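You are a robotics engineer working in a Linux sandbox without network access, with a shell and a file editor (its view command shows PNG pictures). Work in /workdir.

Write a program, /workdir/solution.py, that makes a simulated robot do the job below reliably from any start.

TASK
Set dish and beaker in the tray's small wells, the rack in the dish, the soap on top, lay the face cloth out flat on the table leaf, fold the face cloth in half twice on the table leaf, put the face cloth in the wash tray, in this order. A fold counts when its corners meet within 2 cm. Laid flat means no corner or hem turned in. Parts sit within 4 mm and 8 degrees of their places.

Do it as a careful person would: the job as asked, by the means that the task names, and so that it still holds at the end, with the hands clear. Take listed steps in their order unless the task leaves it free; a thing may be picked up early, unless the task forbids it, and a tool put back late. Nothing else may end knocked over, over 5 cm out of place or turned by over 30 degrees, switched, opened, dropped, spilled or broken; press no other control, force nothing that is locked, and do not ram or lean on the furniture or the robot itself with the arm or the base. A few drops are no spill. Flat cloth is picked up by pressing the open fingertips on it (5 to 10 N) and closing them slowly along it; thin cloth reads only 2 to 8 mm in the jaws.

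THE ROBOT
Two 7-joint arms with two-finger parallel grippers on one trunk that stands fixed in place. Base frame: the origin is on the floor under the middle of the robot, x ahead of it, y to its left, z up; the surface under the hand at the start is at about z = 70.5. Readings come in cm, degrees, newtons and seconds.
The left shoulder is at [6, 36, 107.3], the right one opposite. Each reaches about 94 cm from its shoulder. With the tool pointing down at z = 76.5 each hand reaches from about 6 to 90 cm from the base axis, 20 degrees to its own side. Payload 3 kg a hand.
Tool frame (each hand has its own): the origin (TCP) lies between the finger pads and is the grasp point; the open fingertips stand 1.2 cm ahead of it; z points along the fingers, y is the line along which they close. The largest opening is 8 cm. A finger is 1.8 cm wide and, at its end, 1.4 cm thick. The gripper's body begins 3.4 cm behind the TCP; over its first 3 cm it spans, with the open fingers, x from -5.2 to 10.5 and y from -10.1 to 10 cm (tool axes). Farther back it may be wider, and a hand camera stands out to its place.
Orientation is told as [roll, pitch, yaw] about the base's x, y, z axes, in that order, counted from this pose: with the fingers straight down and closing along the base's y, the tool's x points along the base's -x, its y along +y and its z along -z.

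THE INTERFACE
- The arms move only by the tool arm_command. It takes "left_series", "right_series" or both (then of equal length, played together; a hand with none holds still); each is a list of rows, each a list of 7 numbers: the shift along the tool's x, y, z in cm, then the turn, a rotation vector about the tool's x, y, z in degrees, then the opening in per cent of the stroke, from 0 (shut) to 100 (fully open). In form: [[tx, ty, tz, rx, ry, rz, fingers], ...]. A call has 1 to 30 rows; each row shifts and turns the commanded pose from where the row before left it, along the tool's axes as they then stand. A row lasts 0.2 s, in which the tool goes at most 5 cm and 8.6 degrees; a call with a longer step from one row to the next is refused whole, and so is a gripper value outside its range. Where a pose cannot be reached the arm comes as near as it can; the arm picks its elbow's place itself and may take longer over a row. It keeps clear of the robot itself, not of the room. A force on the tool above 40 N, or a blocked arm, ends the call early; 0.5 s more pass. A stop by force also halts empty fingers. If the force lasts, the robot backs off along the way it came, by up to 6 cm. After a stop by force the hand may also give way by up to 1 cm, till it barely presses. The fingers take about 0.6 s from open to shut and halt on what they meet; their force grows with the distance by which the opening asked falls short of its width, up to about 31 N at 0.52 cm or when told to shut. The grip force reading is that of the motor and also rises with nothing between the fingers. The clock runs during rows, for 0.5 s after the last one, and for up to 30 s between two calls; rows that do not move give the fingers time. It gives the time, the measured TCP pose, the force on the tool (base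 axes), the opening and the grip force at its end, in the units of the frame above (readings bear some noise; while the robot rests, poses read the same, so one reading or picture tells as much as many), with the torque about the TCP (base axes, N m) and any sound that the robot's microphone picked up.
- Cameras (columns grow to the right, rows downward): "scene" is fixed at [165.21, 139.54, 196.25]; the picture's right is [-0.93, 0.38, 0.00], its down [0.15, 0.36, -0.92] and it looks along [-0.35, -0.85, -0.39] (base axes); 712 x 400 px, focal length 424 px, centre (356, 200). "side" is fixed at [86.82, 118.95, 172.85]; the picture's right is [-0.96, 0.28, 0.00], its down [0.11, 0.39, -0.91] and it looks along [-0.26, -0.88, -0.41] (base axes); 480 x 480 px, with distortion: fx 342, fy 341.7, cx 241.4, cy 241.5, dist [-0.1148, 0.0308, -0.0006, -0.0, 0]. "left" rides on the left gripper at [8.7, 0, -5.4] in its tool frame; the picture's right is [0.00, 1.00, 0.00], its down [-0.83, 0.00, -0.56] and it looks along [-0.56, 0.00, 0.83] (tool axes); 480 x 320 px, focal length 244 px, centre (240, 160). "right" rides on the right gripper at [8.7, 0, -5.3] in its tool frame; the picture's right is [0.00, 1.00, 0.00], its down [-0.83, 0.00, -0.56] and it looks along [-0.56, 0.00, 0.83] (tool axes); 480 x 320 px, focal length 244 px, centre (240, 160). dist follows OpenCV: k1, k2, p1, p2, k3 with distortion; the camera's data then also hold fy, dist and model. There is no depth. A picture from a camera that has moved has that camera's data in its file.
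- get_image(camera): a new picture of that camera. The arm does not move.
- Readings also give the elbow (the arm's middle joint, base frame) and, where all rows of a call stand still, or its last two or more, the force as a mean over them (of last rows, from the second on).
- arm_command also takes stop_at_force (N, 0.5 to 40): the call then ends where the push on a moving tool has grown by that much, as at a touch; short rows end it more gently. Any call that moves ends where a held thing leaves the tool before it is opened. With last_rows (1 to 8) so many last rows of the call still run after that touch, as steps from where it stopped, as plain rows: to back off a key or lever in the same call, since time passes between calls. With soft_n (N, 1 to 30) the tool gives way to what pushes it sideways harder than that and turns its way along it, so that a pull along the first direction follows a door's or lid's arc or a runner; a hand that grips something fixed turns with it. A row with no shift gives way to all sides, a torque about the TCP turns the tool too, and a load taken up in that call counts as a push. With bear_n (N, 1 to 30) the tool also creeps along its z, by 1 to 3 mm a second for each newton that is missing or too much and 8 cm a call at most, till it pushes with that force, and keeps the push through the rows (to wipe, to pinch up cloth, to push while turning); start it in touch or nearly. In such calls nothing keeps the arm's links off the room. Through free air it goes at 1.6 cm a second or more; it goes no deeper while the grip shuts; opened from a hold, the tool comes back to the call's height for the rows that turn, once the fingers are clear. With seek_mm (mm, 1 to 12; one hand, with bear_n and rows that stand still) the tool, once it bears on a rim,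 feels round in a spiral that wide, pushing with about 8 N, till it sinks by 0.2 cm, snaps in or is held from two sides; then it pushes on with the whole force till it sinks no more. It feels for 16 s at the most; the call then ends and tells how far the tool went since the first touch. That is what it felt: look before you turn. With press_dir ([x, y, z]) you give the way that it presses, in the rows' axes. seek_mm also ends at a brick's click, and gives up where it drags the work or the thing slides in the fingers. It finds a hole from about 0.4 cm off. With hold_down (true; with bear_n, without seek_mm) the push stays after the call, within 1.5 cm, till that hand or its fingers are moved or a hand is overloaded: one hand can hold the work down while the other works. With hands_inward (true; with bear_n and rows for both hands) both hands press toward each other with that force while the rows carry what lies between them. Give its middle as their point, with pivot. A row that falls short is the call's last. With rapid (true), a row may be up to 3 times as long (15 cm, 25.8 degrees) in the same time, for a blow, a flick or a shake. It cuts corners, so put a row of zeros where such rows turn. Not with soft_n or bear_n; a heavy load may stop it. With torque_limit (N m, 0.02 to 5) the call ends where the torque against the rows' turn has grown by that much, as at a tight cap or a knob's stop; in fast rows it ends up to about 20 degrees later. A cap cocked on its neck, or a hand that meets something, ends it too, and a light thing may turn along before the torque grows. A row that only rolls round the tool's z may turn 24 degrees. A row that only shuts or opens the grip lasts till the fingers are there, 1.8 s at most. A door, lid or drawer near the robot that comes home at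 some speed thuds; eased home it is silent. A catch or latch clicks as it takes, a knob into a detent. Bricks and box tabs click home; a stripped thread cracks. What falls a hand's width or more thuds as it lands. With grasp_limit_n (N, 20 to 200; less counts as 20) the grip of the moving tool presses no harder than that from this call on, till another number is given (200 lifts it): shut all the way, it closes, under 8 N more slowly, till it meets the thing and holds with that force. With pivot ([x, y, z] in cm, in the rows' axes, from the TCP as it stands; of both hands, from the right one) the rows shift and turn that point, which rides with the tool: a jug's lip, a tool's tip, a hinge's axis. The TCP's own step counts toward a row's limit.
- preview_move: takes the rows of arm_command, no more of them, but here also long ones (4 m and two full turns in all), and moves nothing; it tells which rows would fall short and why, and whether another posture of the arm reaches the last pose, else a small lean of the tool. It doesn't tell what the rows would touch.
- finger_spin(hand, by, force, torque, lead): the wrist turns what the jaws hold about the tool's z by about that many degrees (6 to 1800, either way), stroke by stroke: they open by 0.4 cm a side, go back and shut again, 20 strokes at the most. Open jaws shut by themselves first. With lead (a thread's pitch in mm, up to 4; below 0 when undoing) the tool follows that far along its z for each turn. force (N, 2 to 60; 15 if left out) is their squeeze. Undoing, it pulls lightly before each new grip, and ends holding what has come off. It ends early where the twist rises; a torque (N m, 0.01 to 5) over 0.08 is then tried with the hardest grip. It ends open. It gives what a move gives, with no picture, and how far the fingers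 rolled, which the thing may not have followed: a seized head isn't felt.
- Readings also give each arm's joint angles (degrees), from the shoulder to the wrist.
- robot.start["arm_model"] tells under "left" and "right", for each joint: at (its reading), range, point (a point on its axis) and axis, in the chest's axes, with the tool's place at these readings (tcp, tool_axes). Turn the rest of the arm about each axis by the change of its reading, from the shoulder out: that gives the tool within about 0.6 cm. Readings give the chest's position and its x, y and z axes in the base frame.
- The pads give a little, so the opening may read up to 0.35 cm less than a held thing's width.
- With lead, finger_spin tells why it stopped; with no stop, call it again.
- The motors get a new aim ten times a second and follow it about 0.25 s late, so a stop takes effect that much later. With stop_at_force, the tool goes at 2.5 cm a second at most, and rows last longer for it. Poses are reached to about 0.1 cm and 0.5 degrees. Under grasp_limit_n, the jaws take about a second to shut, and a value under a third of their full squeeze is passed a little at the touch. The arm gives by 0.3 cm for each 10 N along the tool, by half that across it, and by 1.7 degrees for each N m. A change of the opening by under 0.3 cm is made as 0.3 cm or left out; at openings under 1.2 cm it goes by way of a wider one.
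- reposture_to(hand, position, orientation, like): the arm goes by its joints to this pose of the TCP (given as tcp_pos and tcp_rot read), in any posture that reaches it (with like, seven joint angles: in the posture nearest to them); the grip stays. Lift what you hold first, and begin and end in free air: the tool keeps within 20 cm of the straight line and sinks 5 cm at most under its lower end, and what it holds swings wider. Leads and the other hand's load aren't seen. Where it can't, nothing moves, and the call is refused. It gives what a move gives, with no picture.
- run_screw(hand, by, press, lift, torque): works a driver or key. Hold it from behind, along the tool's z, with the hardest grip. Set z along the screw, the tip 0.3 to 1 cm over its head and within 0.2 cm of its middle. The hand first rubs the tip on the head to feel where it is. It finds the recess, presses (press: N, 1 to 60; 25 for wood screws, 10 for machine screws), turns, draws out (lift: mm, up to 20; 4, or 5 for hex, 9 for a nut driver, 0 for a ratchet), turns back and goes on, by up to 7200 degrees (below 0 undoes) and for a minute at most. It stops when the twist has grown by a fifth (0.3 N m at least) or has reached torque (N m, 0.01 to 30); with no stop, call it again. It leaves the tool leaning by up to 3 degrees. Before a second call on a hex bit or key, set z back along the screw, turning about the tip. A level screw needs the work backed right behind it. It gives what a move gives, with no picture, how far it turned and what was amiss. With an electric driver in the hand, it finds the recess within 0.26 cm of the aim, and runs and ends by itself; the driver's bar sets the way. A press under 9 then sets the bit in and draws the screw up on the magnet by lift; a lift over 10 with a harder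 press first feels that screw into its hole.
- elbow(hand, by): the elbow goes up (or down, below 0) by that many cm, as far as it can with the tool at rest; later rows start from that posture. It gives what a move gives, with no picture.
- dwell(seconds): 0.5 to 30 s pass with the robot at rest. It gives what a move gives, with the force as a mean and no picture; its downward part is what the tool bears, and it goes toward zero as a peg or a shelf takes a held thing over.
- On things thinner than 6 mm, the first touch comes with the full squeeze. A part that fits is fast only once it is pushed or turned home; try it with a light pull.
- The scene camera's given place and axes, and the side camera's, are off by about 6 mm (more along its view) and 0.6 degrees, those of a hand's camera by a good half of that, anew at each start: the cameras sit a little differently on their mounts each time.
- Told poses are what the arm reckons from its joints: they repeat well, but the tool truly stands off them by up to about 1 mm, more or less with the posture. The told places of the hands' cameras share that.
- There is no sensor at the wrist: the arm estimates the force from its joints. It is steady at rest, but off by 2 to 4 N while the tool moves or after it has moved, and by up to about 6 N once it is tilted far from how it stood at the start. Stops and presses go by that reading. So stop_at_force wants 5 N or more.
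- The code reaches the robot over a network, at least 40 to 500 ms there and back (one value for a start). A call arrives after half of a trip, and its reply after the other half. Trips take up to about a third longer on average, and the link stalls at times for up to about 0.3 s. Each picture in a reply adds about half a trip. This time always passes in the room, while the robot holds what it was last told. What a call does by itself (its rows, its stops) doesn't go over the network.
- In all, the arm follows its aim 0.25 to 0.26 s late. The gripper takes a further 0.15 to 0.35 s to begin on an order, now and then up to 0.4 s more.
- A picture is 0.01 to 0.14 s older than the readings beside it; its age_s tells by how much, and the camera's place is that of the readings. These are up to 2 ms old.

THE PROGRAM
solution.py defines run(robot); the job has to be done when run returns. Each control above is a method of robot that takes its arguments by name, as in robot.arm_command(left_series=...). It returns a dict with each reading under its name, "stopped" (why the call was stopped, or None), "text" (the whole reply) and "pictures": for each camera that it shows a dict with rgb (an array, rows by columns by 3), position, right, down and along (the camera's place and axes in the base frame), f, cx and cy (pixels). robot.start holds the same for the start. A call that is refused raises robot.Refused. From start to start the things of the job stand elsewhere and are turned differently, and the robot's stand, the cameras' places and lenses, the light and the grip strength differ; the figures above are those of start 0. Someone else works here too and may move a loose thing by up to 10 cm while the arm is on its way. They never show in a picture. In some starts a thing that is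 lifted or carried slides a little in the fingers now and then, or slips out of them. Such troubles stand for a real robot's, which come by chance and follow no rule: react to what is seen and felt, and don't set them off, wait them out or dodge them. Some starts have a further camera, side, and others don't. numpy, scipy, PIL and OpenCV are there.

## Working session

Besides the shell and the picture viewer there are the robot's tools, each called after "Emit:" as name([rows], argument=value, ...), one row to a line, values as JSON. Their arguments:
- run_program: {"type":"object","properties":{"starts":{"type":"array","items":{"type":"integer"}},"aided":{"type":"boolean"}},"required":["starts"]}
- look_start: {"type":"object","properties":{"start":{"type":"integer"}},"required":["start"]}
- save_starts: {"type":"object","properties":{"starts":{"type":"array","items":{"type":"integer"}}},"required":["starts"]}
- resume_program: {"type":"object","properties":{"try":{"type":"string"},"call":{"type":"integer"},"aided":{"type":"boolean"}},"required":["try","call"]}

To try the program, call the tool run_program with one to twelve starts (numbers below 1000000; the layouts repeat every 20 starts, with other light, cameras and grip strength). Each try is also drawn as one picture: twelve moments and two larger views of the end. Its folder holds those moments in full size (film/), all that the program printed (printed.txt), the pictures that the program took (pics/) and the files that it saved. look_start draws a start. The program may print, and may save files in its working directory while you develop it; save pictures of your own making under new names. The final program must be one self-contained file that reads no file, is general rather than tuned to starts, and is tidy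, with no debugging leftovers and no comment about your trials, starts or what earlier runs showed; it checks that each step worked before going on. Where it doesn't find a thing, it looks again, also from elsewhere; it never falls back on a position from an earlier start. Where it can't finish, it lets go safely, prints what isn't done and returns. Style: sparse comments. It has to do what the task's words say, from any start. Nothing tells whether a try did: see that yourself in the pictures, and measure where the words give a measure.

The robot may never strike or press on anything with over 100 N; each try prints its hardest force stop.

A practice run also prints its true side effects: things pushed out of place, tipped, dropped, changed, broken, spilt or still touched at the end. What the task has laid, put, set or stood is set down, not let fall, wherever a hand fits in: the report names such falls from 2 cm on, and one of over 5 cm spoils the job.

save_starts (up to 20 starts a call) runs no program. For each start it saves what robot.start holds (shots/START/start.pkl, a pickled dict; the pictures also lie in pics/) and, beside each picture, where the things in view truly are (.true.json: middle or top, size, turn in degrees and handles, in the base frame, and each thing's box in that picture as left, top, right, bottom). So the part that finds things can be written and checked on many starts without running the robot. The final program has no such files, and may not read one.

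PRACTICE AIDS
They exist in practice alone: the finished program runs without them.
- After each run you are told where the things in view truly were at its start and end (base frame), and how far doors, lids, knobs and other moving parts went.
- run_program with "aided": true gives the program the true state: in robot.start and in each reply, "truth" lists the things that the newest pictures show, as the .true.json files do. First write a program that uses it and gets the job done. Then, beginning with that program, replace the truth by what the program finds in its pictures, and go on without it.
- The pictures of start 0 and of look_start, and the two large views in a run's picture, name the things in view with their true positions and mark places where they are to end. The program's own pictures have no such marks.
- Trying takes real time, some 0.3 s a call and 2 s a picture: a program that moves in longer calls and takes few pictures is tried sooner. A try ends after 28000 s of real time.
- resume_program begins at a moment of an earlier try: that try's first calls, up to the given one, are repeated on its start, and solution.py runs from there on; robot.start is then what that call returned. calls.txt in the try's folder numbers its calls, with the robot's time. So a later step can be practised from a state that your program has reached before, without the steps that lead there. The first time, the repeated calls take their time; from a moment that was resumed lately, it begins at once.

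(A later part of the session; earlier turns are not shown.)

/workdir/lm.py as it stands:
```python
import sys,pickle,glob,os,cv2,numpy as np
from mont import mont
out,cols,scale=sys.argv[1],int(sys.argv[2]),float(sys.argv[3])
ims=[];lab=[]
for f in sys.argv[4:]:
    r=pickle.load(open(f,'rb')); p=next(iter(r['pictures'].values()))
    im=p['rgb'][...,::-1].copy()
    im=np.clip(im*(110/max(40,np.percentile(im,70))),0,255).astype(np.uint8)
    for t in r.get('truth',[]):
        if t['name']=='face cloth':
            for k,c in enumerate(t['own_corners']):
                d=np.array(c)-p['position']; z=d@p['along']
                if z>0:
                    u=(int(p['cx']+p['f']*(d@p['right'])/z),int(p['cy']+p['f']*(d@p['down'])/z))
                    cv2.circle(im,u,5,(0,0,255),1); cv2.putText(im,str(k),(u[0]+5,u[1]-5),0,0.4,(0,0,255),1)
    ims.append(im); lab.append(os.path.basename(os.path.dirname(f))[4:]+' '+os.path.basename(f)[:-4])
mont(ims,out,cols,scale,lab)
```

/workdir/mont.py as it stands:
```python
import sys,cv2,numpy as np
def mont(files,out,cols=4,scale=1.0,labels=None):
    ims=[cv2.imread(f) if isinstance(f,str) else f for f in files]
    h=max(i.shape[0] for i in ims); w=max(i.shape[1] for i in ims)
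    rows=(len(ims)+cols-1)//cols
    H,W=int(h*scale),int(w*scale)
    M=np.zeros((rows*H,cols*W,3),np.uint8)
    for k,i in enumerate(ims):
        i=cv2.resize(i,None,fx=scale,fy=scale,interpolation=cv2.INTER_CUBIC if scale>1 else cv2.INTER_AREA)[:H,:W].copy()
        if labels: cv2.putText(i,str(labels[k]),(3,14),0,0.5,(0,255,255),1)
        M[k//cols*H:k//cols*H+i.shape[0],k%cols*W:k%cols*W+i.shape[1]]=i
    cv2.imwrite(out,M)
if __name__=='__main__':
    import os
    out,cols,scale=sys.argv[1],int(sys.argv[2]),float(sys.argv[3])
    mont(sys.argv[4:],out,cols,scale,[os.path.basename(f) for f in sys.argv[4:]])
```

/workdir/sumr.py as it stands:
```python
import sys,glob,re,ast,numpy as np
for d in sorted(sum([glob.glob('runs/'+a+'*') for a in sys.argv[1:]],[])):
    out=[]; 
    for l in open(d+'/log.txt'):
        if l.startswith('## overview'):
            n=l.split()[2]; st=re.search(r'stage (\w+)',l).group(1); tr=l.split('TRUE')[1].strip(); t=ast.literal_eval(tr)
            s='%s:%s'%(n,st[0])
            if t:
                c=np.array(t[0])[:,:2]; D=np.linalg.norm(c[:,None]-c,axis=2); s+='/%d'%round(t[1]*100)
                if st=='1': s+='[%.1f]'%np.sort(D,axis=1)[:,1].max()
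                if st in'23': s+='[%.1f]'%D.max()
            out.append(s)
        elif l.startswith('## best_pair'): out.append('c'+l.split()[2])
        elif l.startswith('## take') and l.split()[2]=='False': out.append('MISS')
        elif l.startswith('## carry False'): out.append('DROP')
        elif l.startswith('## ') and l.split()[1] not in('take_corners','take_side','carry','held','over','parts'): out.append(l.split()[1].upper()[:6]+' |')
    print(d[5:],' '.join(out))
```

```bash
cd /workdir && for s in 20 21 22 23 24 25 28 30 33 39; do echo "== $s"; grep '##' runs/027_start$s/log.txt | awk '/fold_once/{c++} c==1' | sed -n '2,9p' | grep -v 'fold_again' | cut -c4-230 | sed 's/, /,/g'; done | cut -c1-210
```

```text
== 20
overview n50 area 449 [[46.1,11.5],[46.7,-18.4],[61.3,-18.5],[60.9,11.7]] [30.0,14.6,30.2,14.8] misfit 0.4 ruck 0.0 stage 1 TRUE ([[46.7,11.5,70.8],[46.7,-18.2,70.8],[46.6,-18.5,72.2],[46.3,11.2,72.1]],0.5
take_side True 0.92 [53.53,6.68,72.33]
held ([[48.0,11.2,70.8],[46.7,-17.8,70.8],[46.6,-18.1,72.1],[47.6,10.8,71.8]],0.48)
carry True [[53.6,-12.5,75.3]]
over ([[46.9,-8.6,73.5],[46.7,-17.8,70.8],[46.5,-18.1,71.9],[46.5,-9.8,75.0]],0.25)
overview n55 area 228 [[45.9,-3.0],[46.8,-18.4],[61.5,-17.9],[60.9,-3.1]] [15.5,14.8,14.7,15.0] misfit 0.5 ruck 0.8 stage 2 TRUE ([[46.8,-17.1,72.9],[46.7,-17.8,70.8],[46.5,-18.1,71.4],[46.9,-18.4,71.9]],0
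take_side True 1.56 [53.57,-9.14,72.97]
== 21
overview n70 area 454 [[44.7,11.5],[44.9,-18.5],[59.6,-18.5],[59.8,11.6]] [30.0,14.7,30.0,15.1] misfit 0.5 ruck 0.0 stage 1 TRUE ([[44.9,11.3,70.9],[44.6,-18.0,70.8],[45.1,-18.6,72.0],[45.1,11.2,72.7]],0.5
take_side True 0.87 [52.38,6.32,72.35]
held ([[46.9,10.8,71.8],[44.6,-17.7,70.8],[45.0,-18.2,72.0],[46.9,10.7,72.9]],0.47)
carry True [[51.8,-12.6,75.4]]
over ([[44.3,-10.2,73.9],[44.6,-17.7,70.8],[44.9,-18.2,71.9],[44.5,-9.8,74.7]],0.26)
overview n75 area 237 [[44.7,-2.6],[44.3,-18.9],[59.4,-18.6],[59.8,-3.6]] [16.3,15.0,15.0,15.2] misfit 0.7 ruck 4.3 stage None TRUE ([[44.2,-16.2,73.0],[44.6,-17.7,70.8],[44.9,-18.2,71.3],[44.7,-18.7,71.9]]
overview n77 area 237 [[44.5,-2.7],[44.2,-18.8],[59.4,-18.5],[59.9,-3.8]] [16.1,15.2,14.7,15.4] misfit 0.7 ruck 4.4 stage None TRUE ([[44.2,-16.2,73.0],[44.6,-17.7,70.8],[44.9,-18.2,71.3],[44.7,-18.7,71.9]]
== 22
overview n44 area 447 [[34.6,16.5],[35.7,-13.5],[50.0,-12.9],[49.7,17.1]] [30.1,14.4,30.0,15.1] misfit 0.6 ruck 0.0 stage 1 TRUE ([[34.6,16.1,70.8],[34.9,-12.9,70.8],[35.9,-13.4,72.0],[34.8,16.4,72.2]],0.5
take_side True 0.77 [42.44,12.0,72.37]
held ([[36.2,16.1,70.8],[34.9,-12.8,70.8],[35.9,-13.1,72.0],[36.4,16.2,71.5]],0.46)
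carry True [[42.3,-7.3,75.2]]
over ([[35.1,-4.1,73.1],[34.9,-12.7,70.8],[35.8,-13.1,71.9],[35.3,-4.1,74.0]],0.26)
overview n49 area 229 [[35.1,2.4],[35.0,-13.6],[49.7,-13.1],[50.0,1.4]] [16.0,14.8,14.5,14.9] misfit 0.7 ruck 2.8 stage 2 TRUE ([[34.7,-11.2,72.9],[34.9,-12.8,70.8],[35.7,-13.1,71.5],[35.4,-13.5,72.0]],0.2
take_side True 1.5 [42.51,-3.84,72.99]
== 23
overview n47 area 440 [[46.5,11.6],[46.5,-18.1],[60.9,-18.3],[61.2,11.6]] [29.7,14.4,29.9,14.7] misfit 0.4 ruck 0.0 stage 1 TRUE ([[46.8,11.4,71.9],[46.6,11.8,70.8],[46.3,-18.2,70.9],[46.6,-18.1,72.1]],0.5
take_side True 0.88 [53.87,6.53,72.33]
held ([[48.5,10.9,71.7],[48.0,11.3,70.8],[46.3,-17.9,70.9],[46.6,-17.8,72.1]],0.48)
carry True [[53.4,-12.1,75.4]]
over ([[46.7,-9.2,74.5],[46.7,-7.8,73.2],[46.3,-17.9,70.9],[46.6,-17.8,72.1]],0.25)
overview n52 area 229 [[45.8,-3.0],[46.2,-18.8],[61.0,-18.1],[60.9,-3.7]] [15.9,14.8,14.4,15.2] misfit 0.9 ruck 1.6 stage 2 TRUE ([[46.8,-18.7,71.9],[46.1,-17.1,72.6],[46.3,-17.9,70.8],[46.5,-17.8,71.4]],0
take_side True 1.68 [53.51,-9.28,72.96]
== 24
overview n43 area 448 [[40.0,-4.4],[40.5,-34.7],[54.9,-34.0],[55.0,-4.1]] [30.2,14.5,29.9,15.0] misfit 0.6 ruck 0.0 stage 1 TRUE ([[40.3,-4.8,72.2],[40.2,-4.3,70.8],[39.8,-33.5,70.9],[40.8,-34.5,72.0]],0.5
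take_side True 0.94 [47.8,-9.39,72.43]
held ([[42.1,-5.0,71.6],[41.9,-4.6,70.8],[39.8,-33.3,70.8],[40.8,-34.2,71.9]],0.47)
carry True [[47.4,-28.2,75.4]]
over ([[40.4,-25.5,75.1],[40.2,-24.4,73.3],[39.8,-33.3,70.8],[40.8,-34.2,71.8]],0.26)
overview n48 area 225 [[40.2,-18.6],[39.6,-34.1],[54.6,-33.7],[55.1,-19.3]] [15.5,15.0,14.4,14.9] misfit 1.3 ruck 18.6 stage None TRUE ([[39.7,-28.7,74.8],[39.6,-26.0,73.4],[39.8,-33.3,70.8],[40.8,-34.2,71.
overview n50 area 226 [[40.1,-18.6],[39.4,-34.1],[54.6,-33.7],[55.1,-19.5]] [15.5,15.2,14.2,15.1] misfit 1.3 ruck 19.1 stage None TRUE ([[39.7,-28.7,74.8],[39.6,-26.0,73.4],[39.8,-33.3,70.8],[40.8,-34.2,71.
== 25
overview n45 area 447 [[41.3,6.2],[41.6,-23.7],[56.2,-23.8],[56.1,6.2]] [29.9,14.6,30.0,14.8] misfit 0.4 ruck 0.0 stage 1 TRUE ([[41.7,6.2,70.8],[41.9,-23.5,70.9],[41.6,-23.8,72.1],[41.3,5.8,72.1]],0.51)
take_side True 0.88 [48.71,1.34,72.45]
held ([[43.2,5.9,70.8],[41.9,-23.2,70.9],[41.6,-23.5,72.1],[42.7,5.4,71.8]],0.48)
carry True [[48.5,-17.7,75.4]]
over ([[41.9,-13.6,73.3],[41.9,-23.2,70.9],[41.5,-23.5,72.0],[41.4,-14.7,74.8]],0.26)
overview n50 area 226 [[41.1,-8.4],[41.7,-23.9],[56.4,-23.4],[56.0,-8.8]] [15.5,14.7,14.6,14.9] misfit 0.5 ruck 0.2 stage 2 TRUE ([[41.9,-22.6,73.2],[41.9,-23.2,70.8],[41.4,-23.5,71.4],[41.6,-23.7,72.0]],0
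take_side True 1.6 [48.61,-14.5,73.01]
== 28
overview n55 area 444 [[46.8,1.6],[46.4,-28.4],[60.8,-28.5],[61.6,1.5]] [30.0,14.4,30.0,14.8] misfit 0.5 ruck 0.0 stage 1 TRUE ([[46.9,1.1,72.2],[47.1,1.9,70.8],[46.2,-28.0,70.8],[46.6,-28.4,72.0]],0.52)
take_side True 0.86 [54.27,-3.38,72.36]
held ([[48.5,1.0,71.5],[48.8,1.4,70.8],[46.2,-27.6,70.8],[46.6,-28.0,72.0]],0.48)
carry True [[53.2,-22.4,75.2]]
over ([[46.0,-20.7,74.8],[46.3,-18.4,73.1],[46.2,-27.6,70.8],[46.6,-28.0,72.0]],0.26)
overview n60 area 231 [[46.0,-12.7],[45.9,-28.6],[60.8,-28.5],[61.1,-13.7]] [15.9,14.9,14.7,15.0] misfit 0.8 ruck 0.0 stage 2 TRUE ([[46.5,-28.5,71.8],[46.0,-27.3,72.8],[46.2,-27.6,70.8],[46.5,-28.0,71.3]],
take_side True 1.49 [53.45,-19.31,72.97]
== 30
overview n42 area 442 [[31.1,5.7],[32.0,-24.1],[46.5,-23.8],[45.9,6.1]] [29.8,14.5,29.9,14.8] misfit 0.4 ruck 0.0 stage 1 TRUE ([[31.3,5.2,72.1],[31.3,5.7,70.8],[31.9,-24.0,70.8],[32.1,-24.2,71.8]],0.51)
take_side True 1.02 [38.72,0.77,72.35]
held ([[32.9,5.0,71.5],[32.7,5.2,70.8],[31.8,-23.8,70.8],[32.0,-24.0,71.8]],0.48)
carry True [[38.7,-17.9,75.4]]
over ([[31.5,-16.7,74.7],[31.8,-14.0,73.2],[31.8,-23.8,70.8],[32.0,-24.0,71.8]],0.26)
overview n47 area 232 [[31.0,-8.8],[32.0,-24.7],[46.6,-23.4],[46.1,-8.5]] [15.9,14.7,15.0,15.1] misfit 0.8 ruck 1.7 stage 2 TRUE ([[32.5,-24.5,71.9],[31.8,-23.0,72.8],[31.8,-23.8,70.8],[32.0,-24.0,71.4]],0
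take_side True 1.76 [38.84,-14.93,73.01]
== 33
overview n47 area 444 [[31.2,-3.0],[30.7,-33.1],[45.1,-33.2],[46.0,-3.5]] [30.0,14.4,29.8,14.9] misfit 0.4 ruck 0.0 stage 1 TRUE ([[31.4,-3.4,72.3],[31.7,-2.8,70.9],[30.9,-32.7,70.9],[30.8,-32.9,71.9]],0.5
take_side True 0.81 [38.41,-8.17,72.55]
held ([[32.8,-4.1,71.8],[33.7,-4.0,70.8],[30.9,-32.7,70.9],[30.8,-32.9,71.9]],0.46)
carry True [[37.8,-27.1,75.3]]
over ([[31.0,-24.5,74.9],[31.2,-23.9,73.3],[30.9,-32.7,70.9],[30.8,-32.9,71.9]],0.26)
overview n52 area 231 [[30.5,-17.4],[30.7,-33.1],[45.3,-33.2],[45.4,-18.1]] [15.7,14.6,15.1,14.9] misfit 0.6 ruck 5.0 stage None TRUE ([[31.3,-33.2,72.0],[31.0,-31.3,73.0],[30.9,-32.7,70.8],[30.7,-32.9,71.4
overview n54 area 230 [[30.3,-17.5],[30.6,-32.9],[45.3,-33.1],[45.5,-18.2]] [15.4,14.8,14.9,15.2] misfit 0.6 ruck 5.5 stage None TRUE ([[31.3,-33.2,72.0],[31.0,-31.3,73.0],[30.9,-32.7,70.8],[30.7,-32.9,71.4
== 39
overview n42 area 451 [[51.2,11.9],[51.6,-18.4],[66.0,-18.5],[66.2,11.6]] [30.3,14.4,30.1,15.1] misfit 0.7 ruck 0.0 stage 1 TRUE ([[52.0,11.9,70.8],[51.5,-17.9,71.1],[51.6,-18.5,71.7],[51.2,11.1,72.2]],0.5
take_side True 0.86 [58.7,6.51,72.41]
held ([[53.8,11.3,70.8],[51.5,-17.6,71.1],[51.5,-18.2,71.8],[52.9,10.8,72.2]],0.47)
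carry True [[58.4,-12.4,75.4]]
over ([[52.2,-8.1,73.2],[51.5,-17.6,71.1],[51.5,-18.2,71.7],[51.2,-9.2,74.8]],0.26)
overview n47 area 229 [[50.8,-2.8],[51.4,-18.6],[66.1,-18.1],[66.0,-3.7]] [15.7,14.7,14.5,15.2] misfit 0.5 ruck 0.0 stage 2 TRUE ([[51.7,-17.3,73.4],[51.5,-17.6,70.8],[51.5,-18.2,71.4],[51.3,-18.3,71.9]],0
take_side True 1.46 [58.28,-9.36,73.04]
```

```bash
cd /workdir
cat > calln.py <<'EOF'
import sys
n=int(sys.argv[2]); print([l.split()[0] for l in open(f'runs/{sys.argv[1]}/calls.txt') if 'get_image' in l][n])
EOF
python3 calln.py 027_start24 43; python3 calln.py 027_start21 70;  python3 calln.py 027_start33 52; python3 lm.py v/a.png 4 0.9 runs/027_start24/L04[5678]* runs/027_start21/L07[2345]* runs/027_start22/L04[6789]*
```

```text
159
275
186
```

View /workdir/v/a.png

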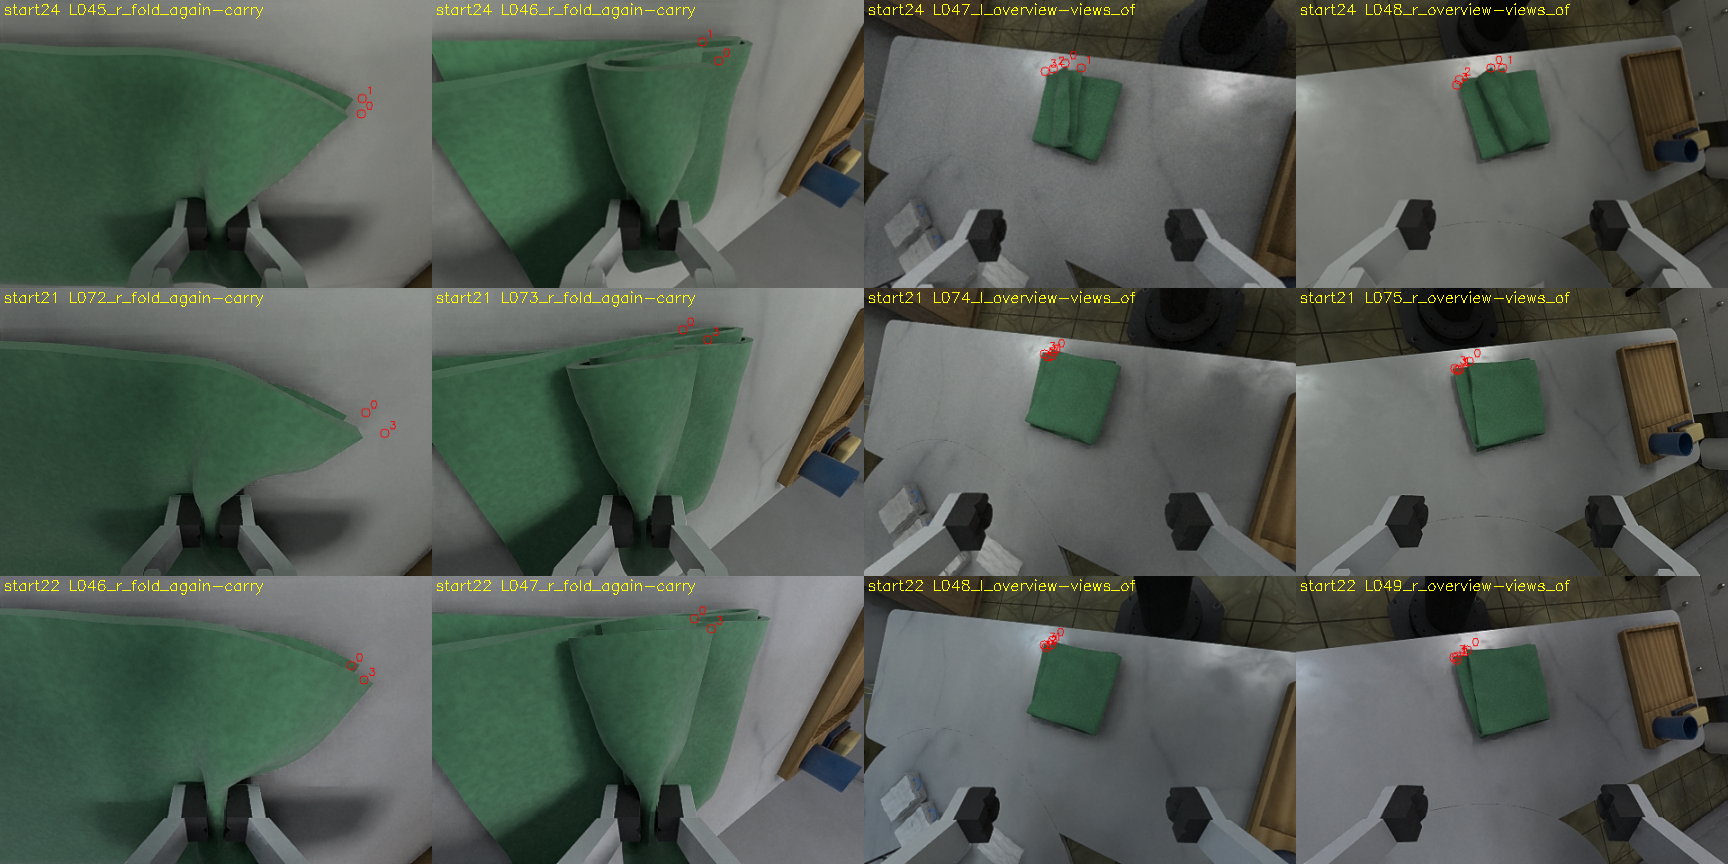

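```bash
cd /workdir && ls && ls src && wc -l src/*.py && cat b.sh
```

```text
__pycache__
b.sh
calln.py
cstat.py
dev.py
dev2.py
lm.py
mock.py
mont.py
pics
res.py
runs
shots
solution.py
src
start0
sumr.py
t1.py
t2.py
t3.py
t4.py
t5.py
t6.py
tools_list.py
v
00_head.py
10_vision.py
20_motion.py
30_parts.py
40_cloth.py
base0.py
clog.py
devwrap.py
e1.py
e10.py
e11.py
e12.py
e13.py
e2.py
e3.py
e4.py
e5.py
e6.py
e7.py
e8.py
e9.py
ecommon.py
old40.txt
old40_027.txt
r0.py
w1.py
  112 src/00_head.py
  290 src/10_vision.py
  204 src/20_motion.py
  354 src/30_parts.py
  448 src/40_cloth.py
   56 src/base0.py
   29 src/clog.py
   31 src/devwrap.py
   33 src/e1.py
   17 src/e10.py
    1 src/e11.py
   30 src/e12.py
   17 src/e13.py
   24 src/e2.py
   24 src/e3.py
   30 src/e4.py
   21 src/e5.py
   41 src/e6.py
   23 src/e7.py
   18 src/e8.py
   20 src/e9.py
    9 src/ecommon.py
    5 src/r0.py
   23 src/w1.py
 1860 total
#!/bin/sh
cd /workdir/src && cat 00_head.py 10_vision.py 20_motion.py 30_parts.py $( [ -f 40_cloth.py ] && echo 40_cloth.py ) devwrap.py "$@" > ../solution.py && python3 -m py_compile ../solution.py
```

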